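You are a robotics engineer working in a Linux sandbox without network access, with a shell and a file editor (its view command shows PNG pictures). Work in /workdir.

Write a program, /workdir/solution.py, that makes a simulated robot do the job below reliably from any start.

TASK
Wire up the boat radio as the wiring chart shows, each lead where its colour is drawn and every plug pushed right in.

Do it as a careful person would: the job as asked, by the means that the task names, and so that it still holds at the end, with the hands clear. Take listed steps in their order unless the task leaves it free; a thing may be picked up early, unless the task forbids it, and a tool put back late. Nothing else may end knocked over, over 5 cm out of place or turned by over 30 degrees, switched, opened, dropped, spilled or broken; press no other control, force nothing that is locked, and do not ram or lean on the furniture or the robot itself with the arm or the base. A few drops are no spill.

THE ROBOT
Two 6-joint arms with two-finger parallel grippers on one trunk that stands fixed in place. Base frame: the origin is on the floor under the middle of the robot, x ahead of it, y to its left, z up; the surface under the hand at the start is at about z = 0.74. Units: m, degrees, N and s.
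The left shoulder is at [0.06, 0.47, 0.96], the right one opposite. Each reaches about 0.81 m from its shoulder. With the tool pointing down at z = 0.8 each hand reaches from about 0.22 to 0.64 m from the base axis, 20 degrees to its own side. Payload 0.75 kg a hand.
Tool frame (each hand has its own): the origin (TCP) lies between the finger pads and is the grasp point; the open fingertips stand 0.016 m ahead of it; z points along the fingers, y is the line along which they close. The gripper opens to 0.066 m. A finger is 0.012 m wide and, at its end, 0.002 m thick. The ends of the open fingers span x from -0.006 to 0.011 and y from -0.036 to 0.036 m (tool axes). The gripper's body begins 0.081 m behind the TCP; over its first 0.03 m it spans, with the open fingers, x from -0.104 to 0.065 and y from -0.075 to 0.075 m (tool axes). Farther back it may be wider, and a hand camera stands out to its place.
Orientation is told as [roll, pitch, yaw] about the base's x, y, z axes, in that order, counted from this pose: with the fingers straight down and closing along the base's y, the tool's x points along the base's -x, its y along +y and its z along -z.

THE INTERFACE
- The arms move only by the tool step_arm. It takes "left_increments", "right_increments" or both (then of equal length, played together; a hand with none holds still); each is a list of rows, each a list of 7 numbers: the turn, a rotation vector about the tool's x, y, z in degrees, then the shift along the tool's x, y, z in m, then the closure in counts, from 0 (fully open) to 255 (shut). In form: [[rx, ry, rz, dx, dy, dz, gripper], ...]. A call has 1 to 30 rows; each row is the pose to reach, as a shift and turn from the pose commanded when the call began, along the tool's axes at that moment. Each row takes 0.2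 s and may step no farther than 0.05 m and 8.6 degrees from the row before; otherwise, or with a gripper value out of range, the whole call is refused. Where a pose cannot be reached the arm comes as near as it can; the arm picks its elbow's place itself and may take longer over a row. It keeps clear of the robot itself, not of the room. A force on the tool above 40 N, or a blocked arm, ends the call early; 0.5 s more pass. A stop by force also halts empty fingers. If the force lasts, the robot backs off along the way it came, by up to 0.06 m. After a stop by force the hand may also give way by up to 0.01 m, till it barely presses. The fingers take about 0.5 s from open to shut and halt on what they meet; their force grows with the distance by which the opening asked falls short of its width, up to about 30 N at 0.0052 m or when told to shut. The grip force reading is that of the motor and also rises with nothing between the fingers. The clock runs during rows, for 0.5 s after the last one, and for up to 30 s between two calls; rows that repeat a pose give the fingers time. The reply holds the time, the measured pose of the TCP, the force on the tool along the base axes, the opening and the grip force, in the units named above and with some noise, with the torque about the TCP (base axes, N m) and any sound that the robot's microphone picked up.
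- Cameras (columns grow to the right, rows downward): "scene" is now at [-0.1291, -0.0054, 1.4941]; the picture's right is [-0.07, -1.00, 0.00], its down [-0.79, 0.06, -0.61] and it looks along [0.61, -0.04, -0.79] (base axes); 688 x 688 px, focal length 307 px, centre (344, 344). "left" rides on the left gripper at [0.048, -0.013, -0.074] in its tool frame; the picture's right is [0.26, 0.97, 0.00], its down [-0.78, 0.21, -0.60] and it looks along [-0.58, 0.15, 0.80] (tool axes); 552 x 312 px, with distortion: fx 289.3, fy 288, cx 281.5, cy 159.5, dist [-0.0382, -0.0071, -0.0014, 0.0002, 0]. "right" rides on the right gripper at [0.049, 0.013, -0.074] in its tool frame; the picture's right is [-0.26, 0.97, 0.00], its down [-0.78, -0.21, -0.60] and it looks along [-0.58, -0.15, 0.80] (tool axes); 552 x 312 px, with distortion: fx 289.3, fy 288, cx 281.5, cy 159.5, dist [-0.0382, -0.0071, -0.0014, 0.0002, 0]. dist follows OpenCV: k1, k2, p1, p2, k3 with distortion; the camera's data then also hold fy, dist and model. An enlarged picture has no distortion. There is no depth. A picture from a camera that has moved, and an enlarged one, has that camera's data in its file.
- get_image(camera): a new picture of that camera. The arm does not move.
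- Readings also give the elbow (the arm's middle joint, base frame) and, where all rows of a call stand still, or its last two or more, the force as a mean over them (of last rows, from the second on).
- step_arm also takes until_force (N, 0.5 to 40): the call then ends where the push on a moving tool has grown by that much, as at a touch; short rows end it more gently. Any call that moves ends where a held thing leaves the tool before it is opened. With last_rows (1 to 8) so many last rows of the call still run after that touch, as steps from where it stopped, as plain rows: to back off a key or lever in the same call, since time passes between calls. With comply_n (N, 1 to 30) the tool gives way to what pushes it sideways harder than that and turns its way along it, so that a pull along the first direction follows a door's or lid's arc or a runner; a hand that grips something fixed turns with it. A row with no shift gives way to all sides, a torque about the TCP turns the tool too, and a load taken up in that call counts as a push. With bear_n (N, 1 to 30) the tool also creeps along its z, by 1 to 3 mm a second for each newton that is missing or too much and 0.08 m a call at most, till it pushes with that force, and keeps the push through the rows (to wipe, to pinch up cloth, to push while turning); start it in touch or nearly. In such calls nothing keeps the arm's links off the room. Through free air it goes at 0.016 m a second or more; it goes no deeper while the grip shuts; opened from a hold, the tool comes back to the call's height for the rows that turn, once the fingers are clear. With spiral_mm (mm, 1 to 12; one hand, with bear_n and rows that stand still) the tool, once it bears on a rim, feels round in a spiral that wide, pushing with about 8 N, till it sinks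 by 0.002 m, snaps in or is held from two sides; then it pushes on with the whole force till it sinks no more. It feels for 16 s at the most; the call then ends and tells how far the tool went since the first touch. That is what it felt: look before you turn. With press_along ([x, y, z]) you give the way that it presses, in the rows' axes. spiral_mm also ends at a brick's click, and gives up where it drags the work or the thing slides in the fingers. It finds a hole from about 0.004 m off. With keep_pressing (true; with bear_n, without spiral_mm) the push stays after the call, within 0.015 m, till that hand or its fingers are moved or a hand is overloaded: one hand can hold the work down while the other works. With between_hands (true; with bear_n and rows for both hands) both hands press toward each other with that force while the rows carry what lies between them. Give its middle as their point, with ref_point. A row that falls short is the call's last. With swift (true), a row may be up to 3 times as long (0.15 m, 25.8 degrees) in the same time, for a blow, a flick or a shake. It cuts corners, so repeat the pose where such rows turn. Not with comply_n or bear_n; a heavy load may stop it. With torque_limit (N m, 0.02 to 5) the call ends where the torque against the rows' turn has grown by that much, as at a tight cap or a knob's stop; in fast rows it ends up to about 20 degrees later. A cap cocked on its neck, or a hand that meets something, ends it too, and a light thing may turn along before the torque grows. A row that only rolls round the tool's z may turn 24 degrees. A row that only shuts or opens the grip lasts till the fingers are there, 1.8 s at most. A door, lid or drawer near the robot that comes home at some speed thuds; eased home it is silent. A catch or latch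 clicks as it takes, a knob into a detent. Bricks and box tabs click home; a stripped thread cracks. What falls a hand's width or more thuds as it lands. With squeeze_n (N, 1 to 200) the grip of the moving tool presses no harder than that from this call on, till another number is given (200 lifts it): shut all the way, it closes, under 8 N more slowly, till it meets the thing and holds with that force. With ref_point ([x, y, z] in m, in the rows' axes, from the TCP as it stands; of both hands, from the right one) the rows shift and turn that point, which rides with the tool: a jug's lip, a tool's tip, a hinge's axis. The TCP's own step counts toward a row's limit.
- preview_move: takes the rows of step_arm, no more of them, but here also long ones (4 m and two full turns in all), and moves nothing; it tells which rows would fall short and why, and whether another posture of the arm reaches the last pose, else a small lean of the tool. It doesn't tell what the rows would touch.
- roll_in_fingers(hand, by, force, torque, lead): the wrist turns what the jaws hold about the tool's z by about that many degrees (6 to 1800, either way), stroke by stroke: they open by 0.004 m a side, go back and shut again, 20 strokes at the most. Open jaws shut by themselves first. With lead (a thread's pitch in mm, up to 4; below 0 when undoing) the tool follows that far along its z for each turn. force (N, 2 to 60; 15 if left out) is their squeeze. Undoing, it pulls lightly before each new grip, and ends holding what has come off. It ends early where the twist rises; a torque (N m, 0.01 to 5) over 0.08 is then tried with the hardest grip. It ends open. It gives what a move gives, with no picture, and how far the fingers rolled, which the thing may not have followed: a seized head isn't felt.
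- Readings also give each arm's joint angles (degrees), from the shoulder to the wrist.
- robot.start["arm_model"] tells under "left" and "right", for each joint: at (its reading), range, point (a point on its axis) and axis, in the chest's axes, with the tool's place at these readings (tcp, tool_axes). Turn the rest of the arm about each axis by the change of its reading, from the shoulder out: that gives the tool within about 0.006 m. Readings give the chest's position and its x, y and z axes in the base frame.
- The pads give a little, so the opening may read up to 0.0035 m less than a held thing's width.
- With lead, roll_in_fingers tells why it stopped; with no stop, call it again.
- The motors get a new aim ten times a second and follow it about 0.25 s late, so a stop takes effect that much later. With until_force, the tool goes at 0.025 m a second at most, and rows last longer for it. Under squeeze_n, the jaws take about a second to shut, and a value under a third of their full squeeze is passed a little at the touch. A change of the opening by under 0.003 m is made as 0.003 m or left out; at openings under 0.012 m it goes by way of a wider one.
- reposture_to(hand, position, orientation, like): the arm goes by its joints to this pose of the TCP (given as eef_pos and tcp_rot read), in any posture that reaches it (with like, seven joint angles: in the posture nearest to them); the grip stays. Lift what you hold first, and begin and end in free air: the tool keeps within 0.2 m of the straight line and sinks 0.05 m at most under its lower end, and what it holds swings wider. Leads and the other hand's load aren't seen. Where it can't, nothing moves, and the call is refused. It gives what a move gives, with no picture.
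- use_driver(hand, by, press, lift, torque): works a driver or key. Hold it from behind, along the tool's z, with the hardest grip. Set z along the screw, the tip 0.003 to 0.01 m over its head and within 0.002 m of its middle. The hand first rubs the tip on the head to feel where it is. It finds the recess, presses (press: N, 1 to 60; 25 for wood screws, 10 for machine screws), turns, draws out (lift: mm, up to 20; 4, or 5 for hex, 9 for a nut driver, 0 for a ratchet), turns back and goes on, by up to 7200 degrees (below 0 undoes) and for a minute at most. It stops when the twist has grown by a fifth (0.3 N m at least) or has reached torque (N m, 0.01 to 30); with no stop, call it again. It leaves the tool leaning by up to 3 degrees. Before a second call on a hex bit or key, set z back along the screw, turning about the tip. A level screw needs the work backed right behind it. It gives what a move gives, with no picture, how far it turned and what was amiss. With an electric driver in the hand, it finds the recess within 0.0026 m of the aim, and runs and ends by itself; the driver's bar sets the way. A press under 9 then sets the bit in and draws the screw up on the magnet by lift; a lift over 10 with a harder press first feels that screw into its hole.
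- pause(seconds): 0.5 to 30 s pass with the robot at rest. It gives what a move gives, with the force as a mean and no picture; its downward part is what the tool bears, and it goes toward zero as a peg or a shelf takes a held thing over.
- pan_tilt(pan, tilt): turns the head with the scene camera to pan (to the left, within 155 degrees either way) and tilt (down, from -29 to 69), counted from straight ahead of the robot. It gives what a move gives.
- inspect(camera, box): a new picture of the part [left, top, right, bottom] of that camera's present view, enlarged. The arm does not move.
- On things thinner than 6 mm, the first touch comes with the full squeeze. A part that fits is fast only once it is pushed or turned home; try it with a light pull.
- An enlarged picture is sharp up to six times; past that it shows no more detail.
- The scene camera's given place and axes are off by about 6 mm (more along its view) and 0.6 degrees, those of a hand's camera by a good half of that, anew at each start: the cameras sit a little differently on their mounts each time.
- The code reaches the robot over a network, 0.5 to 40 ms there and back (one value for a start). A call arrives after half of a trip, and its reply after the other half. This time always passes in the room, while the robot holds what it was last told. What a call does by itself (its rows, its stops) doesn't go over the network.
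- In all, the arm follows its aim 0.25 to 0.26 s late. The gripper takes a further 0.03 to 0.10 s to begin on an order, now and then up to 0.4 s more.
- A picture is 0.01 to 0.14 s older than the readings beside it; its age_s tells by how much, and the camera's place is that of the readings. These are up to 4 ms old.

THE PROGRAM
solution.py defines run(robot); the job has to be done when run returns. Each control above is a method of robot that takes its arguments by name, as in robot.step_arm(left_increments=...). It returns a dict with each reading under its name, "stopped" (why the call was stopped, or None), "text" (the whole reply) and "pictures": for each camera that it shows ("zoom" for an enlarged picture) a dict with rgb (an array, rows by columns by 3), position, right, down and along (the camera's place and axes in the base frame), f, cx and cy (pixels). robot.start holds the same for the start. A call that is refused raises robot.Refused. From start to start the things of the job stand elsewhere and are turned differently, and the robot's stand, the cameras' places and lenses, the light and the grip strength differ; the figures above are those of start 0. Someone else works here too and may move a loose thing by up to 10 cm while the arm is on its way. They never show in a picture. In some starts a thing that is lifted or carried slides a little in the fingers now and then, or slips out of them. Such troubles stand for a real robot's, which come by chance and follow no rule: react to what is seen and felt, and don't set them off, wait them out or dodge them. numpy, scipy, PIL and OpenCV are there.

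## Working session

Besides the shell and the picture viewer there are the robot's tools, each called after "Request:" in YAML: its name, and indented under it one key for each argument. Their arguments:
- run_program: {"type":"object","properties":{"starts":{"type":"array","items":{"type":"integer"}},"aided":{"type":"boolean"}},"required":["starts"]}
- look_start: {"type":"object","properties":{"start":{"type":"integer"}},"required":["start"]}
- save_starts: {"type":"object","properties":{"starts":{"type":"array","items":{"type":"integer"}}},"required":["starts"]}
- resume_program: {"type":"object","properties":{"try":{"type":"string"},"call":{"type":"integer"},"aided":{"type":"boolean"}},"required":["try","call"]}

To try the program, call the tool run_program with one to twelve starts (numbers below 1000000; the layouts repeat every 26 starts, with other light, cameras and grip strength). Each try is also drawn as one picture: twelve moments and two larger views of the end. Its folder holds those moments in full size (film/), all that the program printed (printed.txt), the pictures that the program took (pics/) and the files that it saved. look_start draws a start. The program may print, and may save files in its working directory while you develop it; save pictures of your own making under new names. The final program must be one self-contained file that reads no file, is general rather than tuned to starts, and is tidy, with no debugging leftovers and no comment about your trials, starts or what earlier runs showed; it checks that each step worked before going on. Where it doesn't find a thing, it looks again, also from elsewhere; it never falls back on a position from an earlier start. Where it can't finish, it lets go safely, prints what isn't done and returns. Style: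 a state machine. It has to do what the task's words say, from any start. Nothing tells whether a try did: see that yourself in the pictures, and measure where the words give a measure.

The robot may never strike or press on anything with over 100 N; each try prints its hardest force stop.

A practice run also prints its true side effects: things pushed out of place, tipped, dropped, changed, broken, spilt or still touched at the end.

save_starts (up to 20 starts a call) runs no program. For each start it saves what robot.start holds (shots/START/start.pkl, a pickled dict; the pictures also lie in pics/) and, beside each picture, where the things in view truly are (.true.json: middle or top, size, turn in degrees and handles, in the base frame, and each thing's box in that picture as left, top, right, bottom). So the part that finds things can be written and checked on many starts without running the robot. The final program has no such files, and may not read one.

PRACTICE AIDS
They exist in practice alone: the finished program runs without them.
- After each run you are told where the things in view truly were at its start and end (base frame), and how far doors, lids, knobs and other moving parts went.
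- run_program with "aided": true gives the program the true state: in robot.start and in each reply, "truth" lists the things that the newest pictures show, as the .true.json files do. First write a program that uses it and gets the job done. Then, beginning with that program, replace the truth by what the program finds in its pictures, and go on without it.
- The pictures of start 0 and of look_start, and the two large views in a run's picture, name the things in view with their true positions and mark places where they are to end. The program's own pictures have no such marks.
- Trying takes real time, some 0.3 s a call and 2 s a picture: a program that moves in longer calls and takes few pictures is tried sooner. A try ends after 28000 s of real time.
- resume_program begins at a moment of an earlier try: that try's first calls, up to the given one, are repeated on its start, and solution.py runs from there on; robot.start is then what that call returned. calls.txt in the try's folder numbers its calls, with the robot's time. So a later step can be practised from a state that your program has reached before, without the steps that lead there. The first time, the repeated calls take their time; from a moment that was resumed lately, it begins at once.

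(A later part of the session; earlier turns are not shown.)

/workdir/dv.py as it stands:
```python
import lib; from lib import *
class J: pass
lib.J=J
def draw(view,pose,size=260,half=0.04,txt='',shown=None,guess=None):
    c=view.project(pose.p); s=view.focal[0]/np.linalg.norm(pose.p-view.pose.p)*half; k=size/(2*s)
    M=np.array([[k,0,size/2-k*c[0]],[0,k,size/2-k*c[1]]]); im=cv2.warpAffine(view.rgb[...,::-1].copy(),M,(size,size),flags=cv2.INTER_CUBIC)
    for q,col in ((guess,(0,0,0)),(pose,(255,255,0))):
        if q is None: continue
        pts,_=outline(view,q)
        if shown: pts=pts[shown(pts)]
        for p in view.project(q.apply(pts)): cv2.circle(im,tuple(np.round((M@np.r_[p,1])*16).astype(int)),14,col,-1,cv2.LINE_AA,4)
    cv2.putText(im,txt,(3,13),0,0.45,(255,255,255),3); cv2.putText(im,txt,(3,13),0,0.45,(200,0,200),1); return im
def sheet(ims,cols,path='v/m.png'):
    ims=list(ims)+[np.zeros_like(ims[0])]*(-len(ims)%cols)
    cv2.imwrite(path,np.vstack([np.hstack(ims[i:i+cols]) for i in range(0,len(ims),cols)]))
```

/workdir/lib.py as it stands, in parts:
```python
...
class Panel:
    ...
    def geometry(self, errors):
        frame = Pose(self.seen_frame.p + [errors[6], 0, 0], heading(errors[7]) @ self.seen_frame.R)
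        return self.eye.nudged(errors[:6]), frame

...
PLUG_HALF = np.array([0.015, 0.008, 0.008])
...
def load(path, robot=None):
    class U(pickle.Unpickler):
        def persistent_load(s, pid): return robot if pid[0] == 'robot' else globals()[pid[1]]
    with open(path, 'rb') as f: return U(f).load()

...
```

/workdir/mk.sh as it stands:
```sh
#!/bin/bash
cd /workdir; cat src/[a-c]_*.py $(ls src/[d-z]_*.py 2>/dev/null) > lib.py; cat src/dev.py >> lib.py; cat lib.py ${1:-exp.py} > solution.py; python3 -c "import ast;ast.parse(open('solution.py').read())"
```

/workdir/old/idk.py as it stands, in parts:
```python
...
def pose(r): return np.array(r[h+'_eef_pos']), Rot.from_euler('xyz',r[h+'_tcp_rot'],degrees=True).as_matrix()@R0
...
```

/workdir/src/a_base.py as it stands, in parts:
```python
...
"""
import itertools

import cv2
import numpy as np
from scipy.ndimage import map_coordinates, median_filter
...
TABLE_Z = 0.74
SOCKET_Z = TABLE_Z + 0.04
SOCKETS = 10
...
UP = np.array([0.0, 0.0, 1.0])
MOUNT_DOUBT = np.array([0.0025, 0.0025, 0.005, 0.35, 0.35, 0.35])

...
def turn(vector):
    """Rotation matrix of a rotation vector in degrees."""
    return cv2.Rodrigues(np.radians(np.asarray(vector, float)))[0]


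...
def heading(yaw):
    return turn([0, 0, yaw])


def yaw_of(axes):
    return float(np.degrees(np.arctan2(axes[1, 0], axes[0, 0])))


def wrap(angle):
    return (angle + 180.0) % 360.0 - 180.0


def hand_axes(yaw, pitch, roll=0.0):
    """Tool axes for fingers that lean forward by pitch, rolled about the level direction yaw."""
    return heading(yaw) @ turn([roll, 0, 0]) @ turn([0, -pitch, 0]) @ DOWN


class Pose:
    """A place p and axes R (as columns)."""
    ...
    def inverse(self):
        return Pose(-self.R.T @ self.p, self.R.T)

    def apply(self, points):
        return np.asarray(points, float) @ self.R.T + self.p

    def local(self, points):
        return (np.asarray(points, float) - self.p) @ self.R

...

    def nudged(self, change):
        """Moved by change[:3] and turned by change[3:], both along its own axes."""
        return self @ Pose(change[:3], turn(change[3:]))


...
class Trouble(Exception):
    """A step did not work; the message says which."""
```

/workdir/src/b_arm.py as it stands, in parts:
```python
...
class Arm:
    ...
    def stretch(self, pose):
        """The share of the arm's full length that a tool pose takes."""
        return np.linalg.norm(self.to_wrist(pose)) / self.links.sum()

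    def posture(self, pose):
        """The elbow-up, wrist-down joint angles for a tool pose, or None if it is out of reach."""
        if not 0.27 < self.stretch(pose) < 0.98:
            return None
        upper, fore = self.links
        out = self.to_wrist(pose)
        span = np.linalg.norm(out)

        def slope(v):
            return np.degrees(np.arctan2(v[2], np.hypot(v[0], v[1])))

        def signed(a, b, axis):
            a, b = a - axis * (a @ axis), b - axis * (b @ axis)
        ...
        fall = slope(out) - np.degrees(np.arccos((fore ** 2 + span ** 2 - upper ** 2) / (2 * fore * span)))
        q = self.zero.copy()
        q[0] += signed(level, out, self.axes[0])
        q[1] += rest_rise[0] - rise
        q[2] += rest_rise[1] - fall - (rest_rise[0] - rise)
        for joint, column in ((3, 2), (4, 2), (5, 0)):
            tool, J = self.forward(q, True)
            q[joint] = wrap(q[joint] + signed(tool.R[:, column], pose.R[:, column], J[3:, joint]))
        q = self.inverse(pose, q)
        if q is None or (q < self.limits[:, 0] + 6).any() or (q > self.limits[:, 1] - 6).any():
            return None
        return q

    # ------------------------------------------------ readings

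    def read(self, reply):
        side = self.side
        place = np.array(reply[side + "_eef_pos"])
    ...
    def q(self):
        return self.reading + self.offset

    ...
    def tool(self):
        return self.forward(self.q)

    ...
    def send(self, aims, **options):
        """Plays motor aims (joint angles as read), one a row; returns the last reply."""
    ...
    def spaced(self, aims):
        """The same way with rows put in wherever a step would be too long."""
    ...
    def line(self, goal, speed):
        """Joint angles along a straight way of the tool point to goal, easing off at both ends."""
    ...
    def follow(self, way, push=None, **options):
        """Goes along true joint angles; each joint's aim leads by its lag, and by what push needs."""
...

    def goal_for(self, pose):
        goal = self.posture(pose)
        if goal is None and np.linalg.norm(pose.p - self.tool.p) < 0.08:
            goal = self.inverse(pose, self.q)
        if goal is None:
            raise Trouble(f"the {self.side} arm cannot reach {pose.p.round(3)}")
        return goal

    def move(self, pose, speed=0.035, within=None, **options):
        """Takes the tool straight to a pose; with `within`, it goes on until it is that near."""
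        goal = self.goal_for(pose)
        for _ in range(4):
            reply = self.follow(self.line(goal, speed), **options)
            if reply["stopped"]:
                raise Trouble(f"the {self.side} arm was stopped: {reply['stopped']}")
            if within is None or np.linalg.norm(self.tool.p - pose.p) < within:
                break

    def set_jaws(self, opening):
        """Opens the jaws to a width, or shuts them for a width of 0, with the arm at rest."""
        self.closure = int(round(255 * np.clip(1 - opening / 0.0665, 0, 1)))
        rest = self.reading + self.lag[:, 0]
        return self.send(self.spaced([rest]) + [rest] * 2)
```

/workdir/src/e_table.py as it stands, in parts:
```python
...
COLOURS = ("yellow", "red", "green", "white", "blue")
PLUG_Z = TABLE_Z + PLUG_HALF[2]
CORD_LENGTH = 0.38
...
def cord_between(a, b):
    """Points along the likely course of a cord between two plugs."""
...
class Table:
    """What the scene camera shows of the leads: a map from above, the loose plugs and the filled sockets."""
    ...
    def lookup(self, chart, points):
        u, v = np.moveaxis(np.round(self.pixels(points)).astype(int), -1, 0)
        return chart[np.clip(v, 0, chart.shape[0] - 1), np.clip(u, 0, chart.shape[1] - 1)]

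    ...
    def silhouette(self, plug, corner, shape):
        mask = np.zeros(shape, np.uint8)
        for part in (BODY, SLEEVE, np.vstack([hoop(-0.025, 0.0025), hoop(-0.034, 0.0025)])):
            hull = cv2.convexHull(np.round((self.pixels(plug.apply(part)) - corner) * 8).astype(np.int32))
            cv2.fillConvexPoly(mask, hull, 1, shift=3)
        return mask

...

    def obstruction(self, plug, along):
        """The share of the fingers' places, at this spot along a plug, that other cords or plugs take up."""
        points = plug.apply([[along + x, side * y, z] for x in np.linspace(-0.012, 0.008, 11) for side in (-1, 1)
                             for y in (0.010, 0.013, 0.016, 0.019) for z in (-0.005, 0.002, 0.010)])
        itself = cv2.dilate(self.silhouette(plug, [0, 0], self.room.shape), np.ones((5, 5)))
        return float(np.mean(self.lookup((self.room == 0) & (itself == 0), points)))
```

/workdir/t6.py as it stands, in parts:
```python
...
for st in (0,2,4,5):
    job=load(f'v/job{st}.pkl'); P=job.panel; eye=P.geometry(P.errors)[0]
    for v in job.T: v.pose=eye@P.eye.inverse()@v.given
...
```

View /workdir/v/m.png

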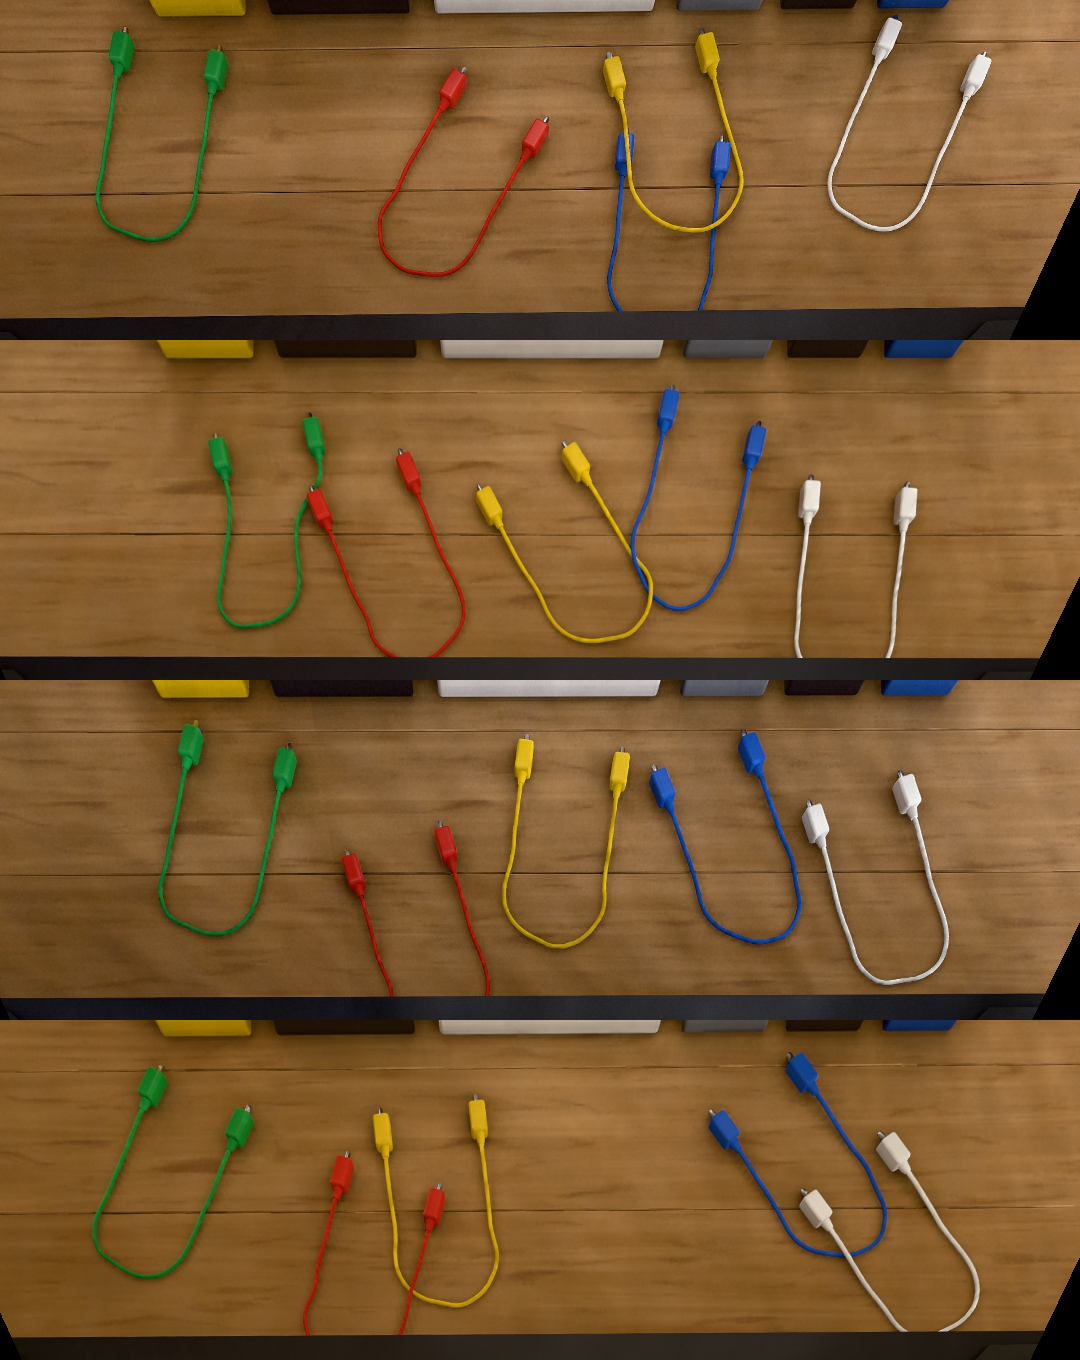

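```bash
cd /workdir; python3 - <<'E'
s=open('src/e_table.py').read()
s=s[:s.index("    def obstruction(")]+'''    def obstruction(self, colour, plug, along):
        """The share of the fingers' places, at this spot along a plug, that other cords or plugs take up."""
        points = plug.apply([[along + x, side * y, z] for x in np.linspace(-0.012, 0.008, 11) for side in (-1, 1)
                             for y in (0.010, 0.013, 0.016, 0.019) for z in (-0.005, 0.002, 0.010)])
        itself = cv2.dilate(self.silhouette(plug, [0, 0], self.room.shape), np.ones((5, 5)))
        return float(np.mean(self.lookup((self.room == 0) & (itself == 0), points)))

    def cover(self, colour, plug):
        """The share of a plug that other leads hide."""
        labels = self.labels[cv2.erode(self.silhouette(plug, [0, 0], self.room.shape), np.ones((3, 3))) > 0]
        return float(np.mean((labels >= 0) & (labels != COLOURS.index(colour)))) if labels.size else 0.0
'''
s=s.replace("def obstruction(self, colour, plug, along)","def obstruction(self, plug, along)")
open('src/e_table.py','w').write(s)

s=open('src/b_arm.py').read()
s=s.replace('''    def posture(self, pose):
        """The elbow-up, wrist-down joint angles for a tool pose, or None if it is out of reach."""
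        if not 0.27 < self.stretch(pose) < 0.98:
            return None
''','''    def postures(self, pose):
        """The elbow-up joint angles for a tool pose, with the wrist bent either way, as far as they exist."""
        if not 0.27 < self.stretch(pose) < 0.98:
            return []
''')
s=s.replace('''        q = self.inverse(pose, q)
        if q is None or (q < self.limits[:, 0] + 6).any() or (q > self.limits[:, 1] - 6).any():
            return None
        return q
''','''        q = self.inverse(pose, q)
        both = [] if q is None else [np.r_[q[:3], wrap(q[3:])], np.r_[q[:3], wrap(q[3:] * [1, -1, 1] + [180, 0, 180])]]
        return [q for q in both if (q > self.limits[:, 0] + 6).all() and (q < self.limits[:, 1] - 6).all()]

    @staticmethod
    def awkwardness(q):
        """Grows as the wrist comes straight or the forearm and the hand are rolled far."""
        return max(0.0, 18 - abs(q[4])) / 7 + max(0.0, abs(q[3]) - 80) / 30 + max(0.0, abs(q[5]) - 135) / 20
''')
s=s[:s.index("    def goal_for(")]+'''    def goal_for(self, pose):
        """The joint angles for a tool pose; on short ways the wrist keeps its bend."""
        distance = np.linalg.norm(pose.p - self.tool.p)
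        options = self.postures(pose)
        if not options and distance < 0.08:
            options = [q for q in [self.inverse(pose, self.q)] if q is not None]
        if not options:
            raise Trouble(f"the {self.side} arm cannot reach {pose.p.round(3)}")
        return min(options, key=lambda q: self.awkwardness(q) + np.abs(q - self.q).sum() / (40 if distance < 0.08 else 400))

    def move(self, pose, speed=0.035, within=None, **options):
        """Takes the tool straight to a pose; with `within`, it goes on until it is that near."""
        goal = self.goal_for(pose)
        for _ in range(4):
            reply = self.follow(self.line(goal, speed), **options)
            if reply["stopped"]:
                raise Trouble(f"the {self.side} arm was stopped: {reply['stopped']}")
            if within is None or np.linalg.norm(self.tool.p - pose.p) < within:
                break

    def press(self, pose, direction, forces):
        """Aims at a pose while the push along a direction goes from forces[0] to forces[1] and stays."""
        goal = self.goal_for(pose)
        way = self.line(goal, 0.003)
        push = np.r_[np.linspace(*forces, len(way) + 1), forces[1], forces[1]]
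        return self.follow(way + [goal] * 3, push=push[:, None] * direction)

    def set_jaws(self, opening):
        """Lets the arm come to rest, then opens the jaws to a width, or shuts them for a width of 0."""
        rest = self.reading + self.lag[:, 0]
        if np.abs(self.aim - rest).max() > 2.0:
            self.send(self.spaced([self.aim + (rest - self.aim) * part for part in (0.25, 0.5, 0.75, 1.0)]))
        self.closure = int(round(255 * np.clip(1 - opening / OPEN_WIDTH, 0, 1)))
        return self.send(self.spaced([rest]) + [rest] * 2)
'''
open('src/b_arm.py','w').write(s)
s=open('src/a_base.py').read()
s=s.replace("MOUNT_DOUBT =","OPEN_WIDTH = 0.0665\nMOUNT_DOUBT =")
s=s.replace("import itertools\n","import itertools\nfrom collections import Counter\nfrom dataclasses import dataclass\n")
s=s.replace('''    def nudged(''','''    def ahead(self, x, y=0.0, z=0.0):
        return Pose(self.apply([x, y, z]), self.R)

    def rolled(self, angle):
        return Pose(self.p, self.R @ turn([angle, 0, 0]))

    def nudged(''')
open('src/a_base.py','w').write(s)
E
cat > src/g_plan.py <<'E'


# ---------------------------------------------------------------- what to do next

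PLUGGING_LEANS = (30, 25, 35, 20)           # of the fingers from the vertical, toward the pin
DEVICE_TOP = TABLE_Z + 0.128
HAND_POINTS = np.array([[x, side * y, z] for side in (-1, 1) for x, y, z in (
    (-0.104, 0.028, -0.09), (-0.104, 0.0, -0.09), (-0.104, 0.028, -0.14), (-0.104, 0.0, -0.14), (-0.05, 0.028, -0.095),
    (-0.022, 0.075, -0.065), (0.022, 0.075, -0.065), (-0.022, 0.075, -0.1), (0.065, 0.025, -0.07),
    (-0.016, 0.042, -0.04), (0.022, 0.042, -0.04), (-0.002, 0.018, 0.016), (0.011, 0.018, 0.016))])


def grip_on_plug(lean, backward=False):
    """The tool's pose in the plug's frame, the fingers' lowest corner a little above the plug's underside."""
    axes = hand_axes(180 if backward else 0, lean)
    corner = axes @ [0.011, 0, 0.016]
    return Pose([-corner[0] - 0.005 * (-1 if backward else 1), 0, -0.0045 - corner[2]], axes)


def hover_over(tool):
    """From here the hand's camera sees the plug that the tool will take, beyond the fingertips."""
    return tool.ahead(-0.008, 0, -0.034)


@dataclass
class Move:
    """One plug to be taken by one arm with one grip, and put into a socket or else down on a spot."""
    cost: float
    colour: str
    plug: Pose
    arm: Arm
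    grip: Pose
    socket: int = None
    spot: Pose = None
    landing: float = 0.0


class Planner:
    """Chooses the next move so that cords are not laid over plugs that have yet to be taken."""

    def __init__(self, arms, panel, wiring):
        self.arms, self.panel, self.wiring = arms, panel, wiring
        self.failures, self.relays = [], Counter()

    def seat(self, socket):
        """The pose of a plug that is right in."""
        return Pose(self.panel.sockets[socket], self.panel.frame.R).ahead(-PLUG_HALF[0])

    def is_clear(self, tool):
        """Whether the hand keeps off the table, the devices, the aerial on the last one and the wall."""
        x, y, z = (self.panel.frame.local(tool.apply(HAND_POINTS)) + SOCKET_Z * UP).T
        first, last = self.panel.frame.local(self.panel.sockets[[0, -1]])[:, 1]
        front = np.where(z > SOCKET_Z + 0.02, -0.014, -0.003)
        in_row = (x > front) & (z < DEVICE_TOP) & (y < first + 0.06) & (y > last - 0.045)
        at_aerial = (x > 0.024) & (np.abs(y - last) < 0.025)
        return not (in_row | at_aerial | (y > first + 0.25) | (z < TABLE_Z)).any()

    def strain(self, arm, tool):
        """How awkward a tool pose is; infinite if it is out of reach or not clear."""
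        postures = arm.postures(tool) if self.is_clear(tool) else []
        return min(map(arm.awkwardness, postures), default=np.inf) + max(0.0, arm.stretch(tool) - 0.95) * 30

    def strain_to_take(self, arm, tool):
        first = self.strain(arm, tool)
        return first if np.isinf(first) else (first + self.strain(arm, hover_over(tool))) / 2

    def way_in(self, arm, socket, grip):
        """The least strain for putting a plug held so into a socket, and the plug's roll for it."""
        if (self.panel.sockets[socket][1] + 0.05 * arm.sign) * arm.sign < 0:
            return np.inf, 0
        return min((self.strain(arm, self.seat(socket).rolled(roll).ahead(0.001) @ grip) + abs(roll) / 25, roll)
                   for roll in range(-30, 31, 6))

    def other_end(self, table, colour, plug):
        ends = [self.seat(k) for k in table.gaps if self.wiring[k] == colour]
        ends += [other for name, other in table.loose if name == colour and other is not plug]
        return ends[0] if ends else None

    def buried(self, table, colour, plug, goal):
        """For each loose plug of the other leads, how surely the cord would come to lie on it."""
        other = self.other_end(table, colour, plug)
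        course = cord_between(goal, other or goal.ahead(-0.1))[:, :2]
        return np.array([0.0 if name == colour else
                         np.clip((0.04 - np.linalg.norm(course - loose.p[:2], axis=1).min()) / 0.025, 0, 1)
                         for name, loose in table.loose])

    def dragging(self, table, colour, plug, goal):
        """The cost of pulling the lead's other plug along; infinite if that one is plugged in."""
        other = self.other_end(table, colour, plug)
        excess = 0.0 if other is None else np.linalg.norm(other.p - goal.p) - (CORD_LENGTH - 0.03)
        if excess <= 0:
            return 0.0
        return np.inf if other.p[2] > PLUG_Z + 0.02 else excess * 12

    def access(self, table, colour, plug):
        """The cost of getting the fingers round a plug, and where along it they best come down."""
        taken = {along: table.obstruction(plug, along) for along in (0.0, -0.012, 0.012, -0.024, 0.024, -0.036)
                 if self.panel.frame.local(plug.apply([along, 0, 0]))[0] < -0.02}
        landing = min(taken, key=lambda along: taken[along] + abs(along) * 1.5, default=0.0)
        cost = 12 * taken.get(0.0, 0.0) + 20 * taken.get(landing, 0.0) + 20 * table.cover(colour, plug)
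        return cost, landing

    def setbacks(self, move):
        """A cost for each earlier failure of much the same move."""
        return sum(1.5 + 2.0 * (np.allclose(old.grip.R, move.grip.R) and old.arm is move.arm) for old in self.failures
                   if old.colour == move.colour and np.linalg.norm(old.plug.p - move.plug.p) < 0.02)

    def choose(self, table):
        """The best next move, or None if there is none."""
        open_sockets = [k for k in range(SOCKETS) if k not in table.gaps]
        ways_in = {(arm, k, lean): self.way_in(arm, k, grip_on_plug(lean))[0] + abs(lean - 30) / 25
                   for arm in self.arms.values() for k in open_sockets for lean in PLUGGING_LEANS}
        moves, stuck, in_the_way = [], [], np.zeros(len(table.loose))
        for index, (colour, plug) in enumerate(table.loose):
            access, landing = self.access(table, colour, plug)
            direct = []
            for (arm, k, lean), strain in ways_in.items():
                if self.wiring[k] == colour and np.isfinite(strain):
                    grip = grip_on_plug(lean)
                    strain += self.strain_to_take(arm, plug @ grip) + self.dragging(table, colour, plug, self.seat(k))
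                    if np.isfinite(strain):
                        buried = self.buried(table, colour, plug, self.seat(k))
                        in_the_way = np.maximum(in_the_way, buried * (access < 2))
                        travel = 2 * np.linalg.norm(self.seat(k).p - plug.p)
                        direct.append(Move(access + strain + travel + 7 * buried.sum(), colour, plug, arm, grip,
                                           socket=k, landing=landing))
            moves += direct
            stuck.append(not direct)
        for move in moves:
            move.cost += self.setbacks(move)
        for index, (colour, plug) in enumerate(table.loose):
            base = 1.5 if stuck[index] else 3.5 if in_the_way[index] > 0.3 else 7.0
            base += 2.0 * max(0, self.relays[colour] - 1)
            if base < min((move.cost for move in moves), default=np.inf):
                moves += self.relay(table, colour, plug, ways_in, base)
        return min(moves, key=lambda move: move.cost, default=None)

    def spots(self, table, colour, plug):
        """Places on the table for a plug to wait at, each with its cost, the cheapest first."""
        courses = [cord_between(*(self.seat(k) for k in range(SOCKETS) if self.wiring[k] == name))[:, :2]
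                   for name in COLOURS if name != colour]
        sockets = [self.seat(k).p for k in range(SOCKETS) if self.wiring[k] == colour and k not in table.gaps]
        first, last = self.panel.frame.local(self.panel.sockets[[0, -1]])[:, 1]
        found = []
        for x, y in itertools.product(np.arange(-0.22, -0.07, 0.02), np.arange(last - 0.08, first + 0.12, 0.025)):
            place = self.panel.frame.apply([x, y, PLUG_Z - SOCKET_Z])
            nearest_cord = min(np.linalg.norm(course - place[:2], axis=1).min() for course in courses)
            cost = (4 * np.clip((0.045 - nearest_cord) / 0.03, 0, 1) + 2 * np.linalg.norm(place - plug.p)
                    + 2 * min(np.linalg.norm(place - socket) for socket in sockets) + 15 * max(0.0, -0.18 - x))
            for yaw in (-30, 0, 30):
                spot = Pose(place, heading(yaw) @ self.panel.frame.R)
                room = table.lookup(table.room, spot.apply([[-0.015, 0, 0], [0, 0, 0], [0.015, 0, 0]])).min()
                found.append((cost + 4 * np.clip((0.03 - room) / 0.025, 0, 1) + abs(yaw) / 150, spot))
        return sorted(found, key=lambda pair: pair[0])

    def relay(self, table, colour, plug, ways_in, base):
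        """The best move that puts a plug down where an arm can take it into a socket (a list of one or none)."""
        access, landing = self.access(table, colour, plug)
        takes = [Move(self.strain_to_take(arm, plug @ grip) + extra, colour, plug, arm, grip, landing=landing)
                 for arm in self.arms.values() for grip, extra in
                 [(grip_on_plug(lean), abs(lean - 20) / 40) for lean in (40, 30, 20, 10, 0)]
                 + [(grip_on_plug(lean, True), 0.8) for lean in (25, 10, 0)]]
        takes = [take for take in takes if np.isfinite(take.cost)]
        onward = {}
        for (arm, k, lean), strain in ways_in.items():
            if self.wiring[k] == colour and strain < onward.get((arm, lean), np.inf):
                onward[arm, lean] = strain
        best, best_cost = [], np.inf
        for cost, spot in self.spots(table, colour, plug) if takes else []:
            if cost > best_cost:
                break
            cost += self.dragging(table, colour, plug, spot) + (np.linalg.norm(spot.p - plug.p) < 0.05) * 3
            cost += min((self.strain_to_take(arm, spot @ grip_on_plug(lean)) + strain
                         for (arm, lean), strain in onward.items() if cost + strain < best_cost), default=np.inf)
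            for take in takes if cost < best_cost else []:
                total = cost + take.cost + self.setbacks(take) + self.strain(take.arm, spot @ take.grip)
                if total < best_cost:
                    total += 4 * self.buried(table, colour, plug, spot).sum()
                if total < best_cost:
                    best_cost = total
                    best = [Move(base + access + 0.4 * total, colour, plug, take.arm, take.grip, spot=spot, landing=landing)]
        return best
E
./mk.sh; cat > t7.py <<'E'
from dv import *
W=['yellow','yellow','red','red','green','white','blue','green','white','blue']
def show(m): return f"{m.cost:.1f} {m.colour} {m.plug.p[:2].round(2)} {m.arm.side} lean{np.degrees(np.arccos(-m.grip.R[2,2])):.0f} land{m.landing} -> "+(f"S{m.socket}" if m.socket is not None else f"{m.spot.p[:2].round(2)} yaw{yaw_of(m.spot.R):.0f}")
for st in (0,2,4,5):
    job=load(f'v/job{st}.pkl'); P=job.panel; eye=P.geometry(P.errors)[0]
    for a in job.arms.values(): a.links=np.linalg.norm(np.diff(a.points[[1,2,4]],axis=0),axis=1)
    for v in job.T: v.pose=eye@P.eye.inverse()@v.given
    pl=Planner(job.arms,P,W); T=Table(job.T,P,W,{})
    print('start',st)
    for i in range(20):
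        t=time.time(); m=pl.choose(T)
        if m is None: print('none',T.loose); break
        print(' ',show(m),'%.1fs'%(time.time()-t))
        sil=cv2.dilate(T.silhouette(m.plug,[0,0],T.room.shape),np.ones((5,5)))
        T.loose=[(c,p) for c,p in T.loose if p is not m.plug]
        T.labels[T.labels==COLOURS.index(m.colour)]=-1; T.room=cv2.distanceTransform((T.labels<0).astype(np.uint8),cv2.DIST_L2,3)*.001
        if m.socket is None: T.loose.append((m.colour,m.spot)); pl.relays[m.colour]+=1
        else: T.gaps[m.socket]=0
        if not T.loose: break
E
python3 t7.py
```

```text
start 0
  0.1 red [0.44 0.05] left lean30 land0.0 -> S3 0.4s
  0.4 white [ 0.5  -0.39] right lean30 land0.0 -> S8 0.3s
  0.4 red [ 0.39 -0.04] left lean30 land0.0 -> S2 0.3s
  2.4 green [0.46 0.29] left lean35 land0.0 -> S4 3.2s
  2.1 green [0.48 0.38] left lean20 land0.0 -> [ 0.42 -0.02] yaw1 3.4s
  3.1 yellow [ 0.46 -0.11] right lean20 land0.0 -> [0.34 0.  ] yaw-29 3.4s
  0.3 blue [ 0.37 -0.22] right lean30 land0.0 -> S6 0.2s
  1.9 yellow [ 0.48 -0.21] right lean20 land0.0 -> [ 0.34 -0.02] yaw1 0.3s
  0.4 green [ 0.42 -0.02] right lean30 land0.0 -> S7 0.2s
  0.5 yellow [0.34 0.  ] left lean30 land0.0 -> S1 0.1s
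  0.7 yellow [ 0.34 -0.02] left lean30 land0.0 -> S0 0.1s
  2.1 blue [ 0.38 -0.13] right lean30 land0.0 -> S9 0.1s
  1.0 white [ 0.46 -0.48] right lean35 land0.0 -> S5 0.0s
start 2
  0.1 blue [ 0.46 -0.17] right lean30 land0.0 -> S6 0.4s
  0.2 red [0.4  0.09] left lean30 land0.0 -> S2 0.3s
  0.5 white [ 0.37 -0.31] right lean30 land0.0 -> S8 0.3s
  1.3 blue [ 0.43 -0.26] right lean35 land0.0 -> S9 0.3s
  2.0 yellow [ 0.41 -0.08] right lean30 land0.0 -> [0.44 0.07] yaw30 0.5s
  0.9 white [ 0.37 -0.41] right lean35 land0.0 -> S5 0.2s
  3.7 yellow [0.37 0.01] left lean20 land0.0 -> [0.44 0.07] yaw-0 4.7s
  1.6 red [0.36 0.18] left lean30 land-0.012 -> S3 0.2s
  0.9 green [0.44 0.19] left lean35 land0.0 -> S4 0.2s
  0.3 yellow [0.44 0.07] left lean30 land0.0 -> S1 0.1s
  1.9 green [0.42 0.28] left lean20 land0.0 -> [ 0.42 -0.03] yaw-0 0.1s
  0.4 green [ 0.42 -0.03] right lean30 land0.0 -> S7 0.1s
  0.5 yellow [0.44 0.07] left lean30 land0.0 -> S0 0.0s
start 4
  0.3 red [0.37 0.05] left lean30 land0.0 -> S3 0.4s
  0.3 red [0.34 0.15] left lean30 land0.0 -> S2 0.3s
  0.9 white [ 0.39 -0.32] right lean35 land0.0 -> S8 0.3s
  1.7 white [ 0.42 -0.41] right lean35 land0.0 -> S5 0.4s
  1.7 blue [ 0.43 -0.16] right lean25 land0.0 -> S9 0.3s
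  2.0 yellow [ 0.44 -0.12] right lean30 land0.0 -> [0.44 0.08] yaw30 0.3s
  1.2 blue [ 0.46 -0.25] right lean25 land0.0 -> S6 0.2s
  3.7 yellow [0.44 0.08] left lean20 land0.0 -> [0.42 0.18] yaw0 0.6s
  3.8 green [0.45 0.22] left lean20 land0.0 -> [ 0.4  -0.02] yaw0 0.4s
  0.4 yellow [ 0.45 -0.02] left lean30 land0.0 -> S1 0.2s
  2.2 green [0.47 0.31] left lean35 land0.0 -> S4 0.1s
  0.3 yellow [0.42 0.18] left lean30 land0.0 -> S0 0.1s
  0.5 green [ 0.4  -0.02] right lean30 land0.0 -> S7 0.0s
start 5
  0.9 white [ 0.4  -0.39] right lean35 land0.0 -> S5 0.4s
  1.6 blue [ 0.48 -0.3 ] right lean35 land0.0 -> S6 0.4s
  0.8 white [ 0.34 -0.32] right lean35 land0.0 -> S8 0.3s
  2.8 blue [ 0.42 -0.22] right lean25 land0.0 -> S9 0.3s
  3.6 yellow [0.42 0.12] left lean20 land0.0 -> [0.42 0.2 ] yaw0 0.9s
  0.3 red [0.38 0.16] left lean30 land0.0 -> S2 0.3s
  0.2 yellow [0.42 0.2 ] left lean30 land0.0 -> S1 0.2s
  3.2 yellow [0.43 0.02] left lean30 land0.0 -> S0 0.2s
  0.3 red [0.35 0.07] left lean30 land0.0 -> S3 0.1s
  2.3 green [0.47 0.35] left lean35 land0.0 -> S4 0.1s
  2.0 green [0.43 0.26] left lean10 land0.0 -> [ 0.38 -0.03] yaw0 0.2s
  0.5 green [ 0.38 -0.03] right lean30 land0.0 -> S7 0.0s
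```

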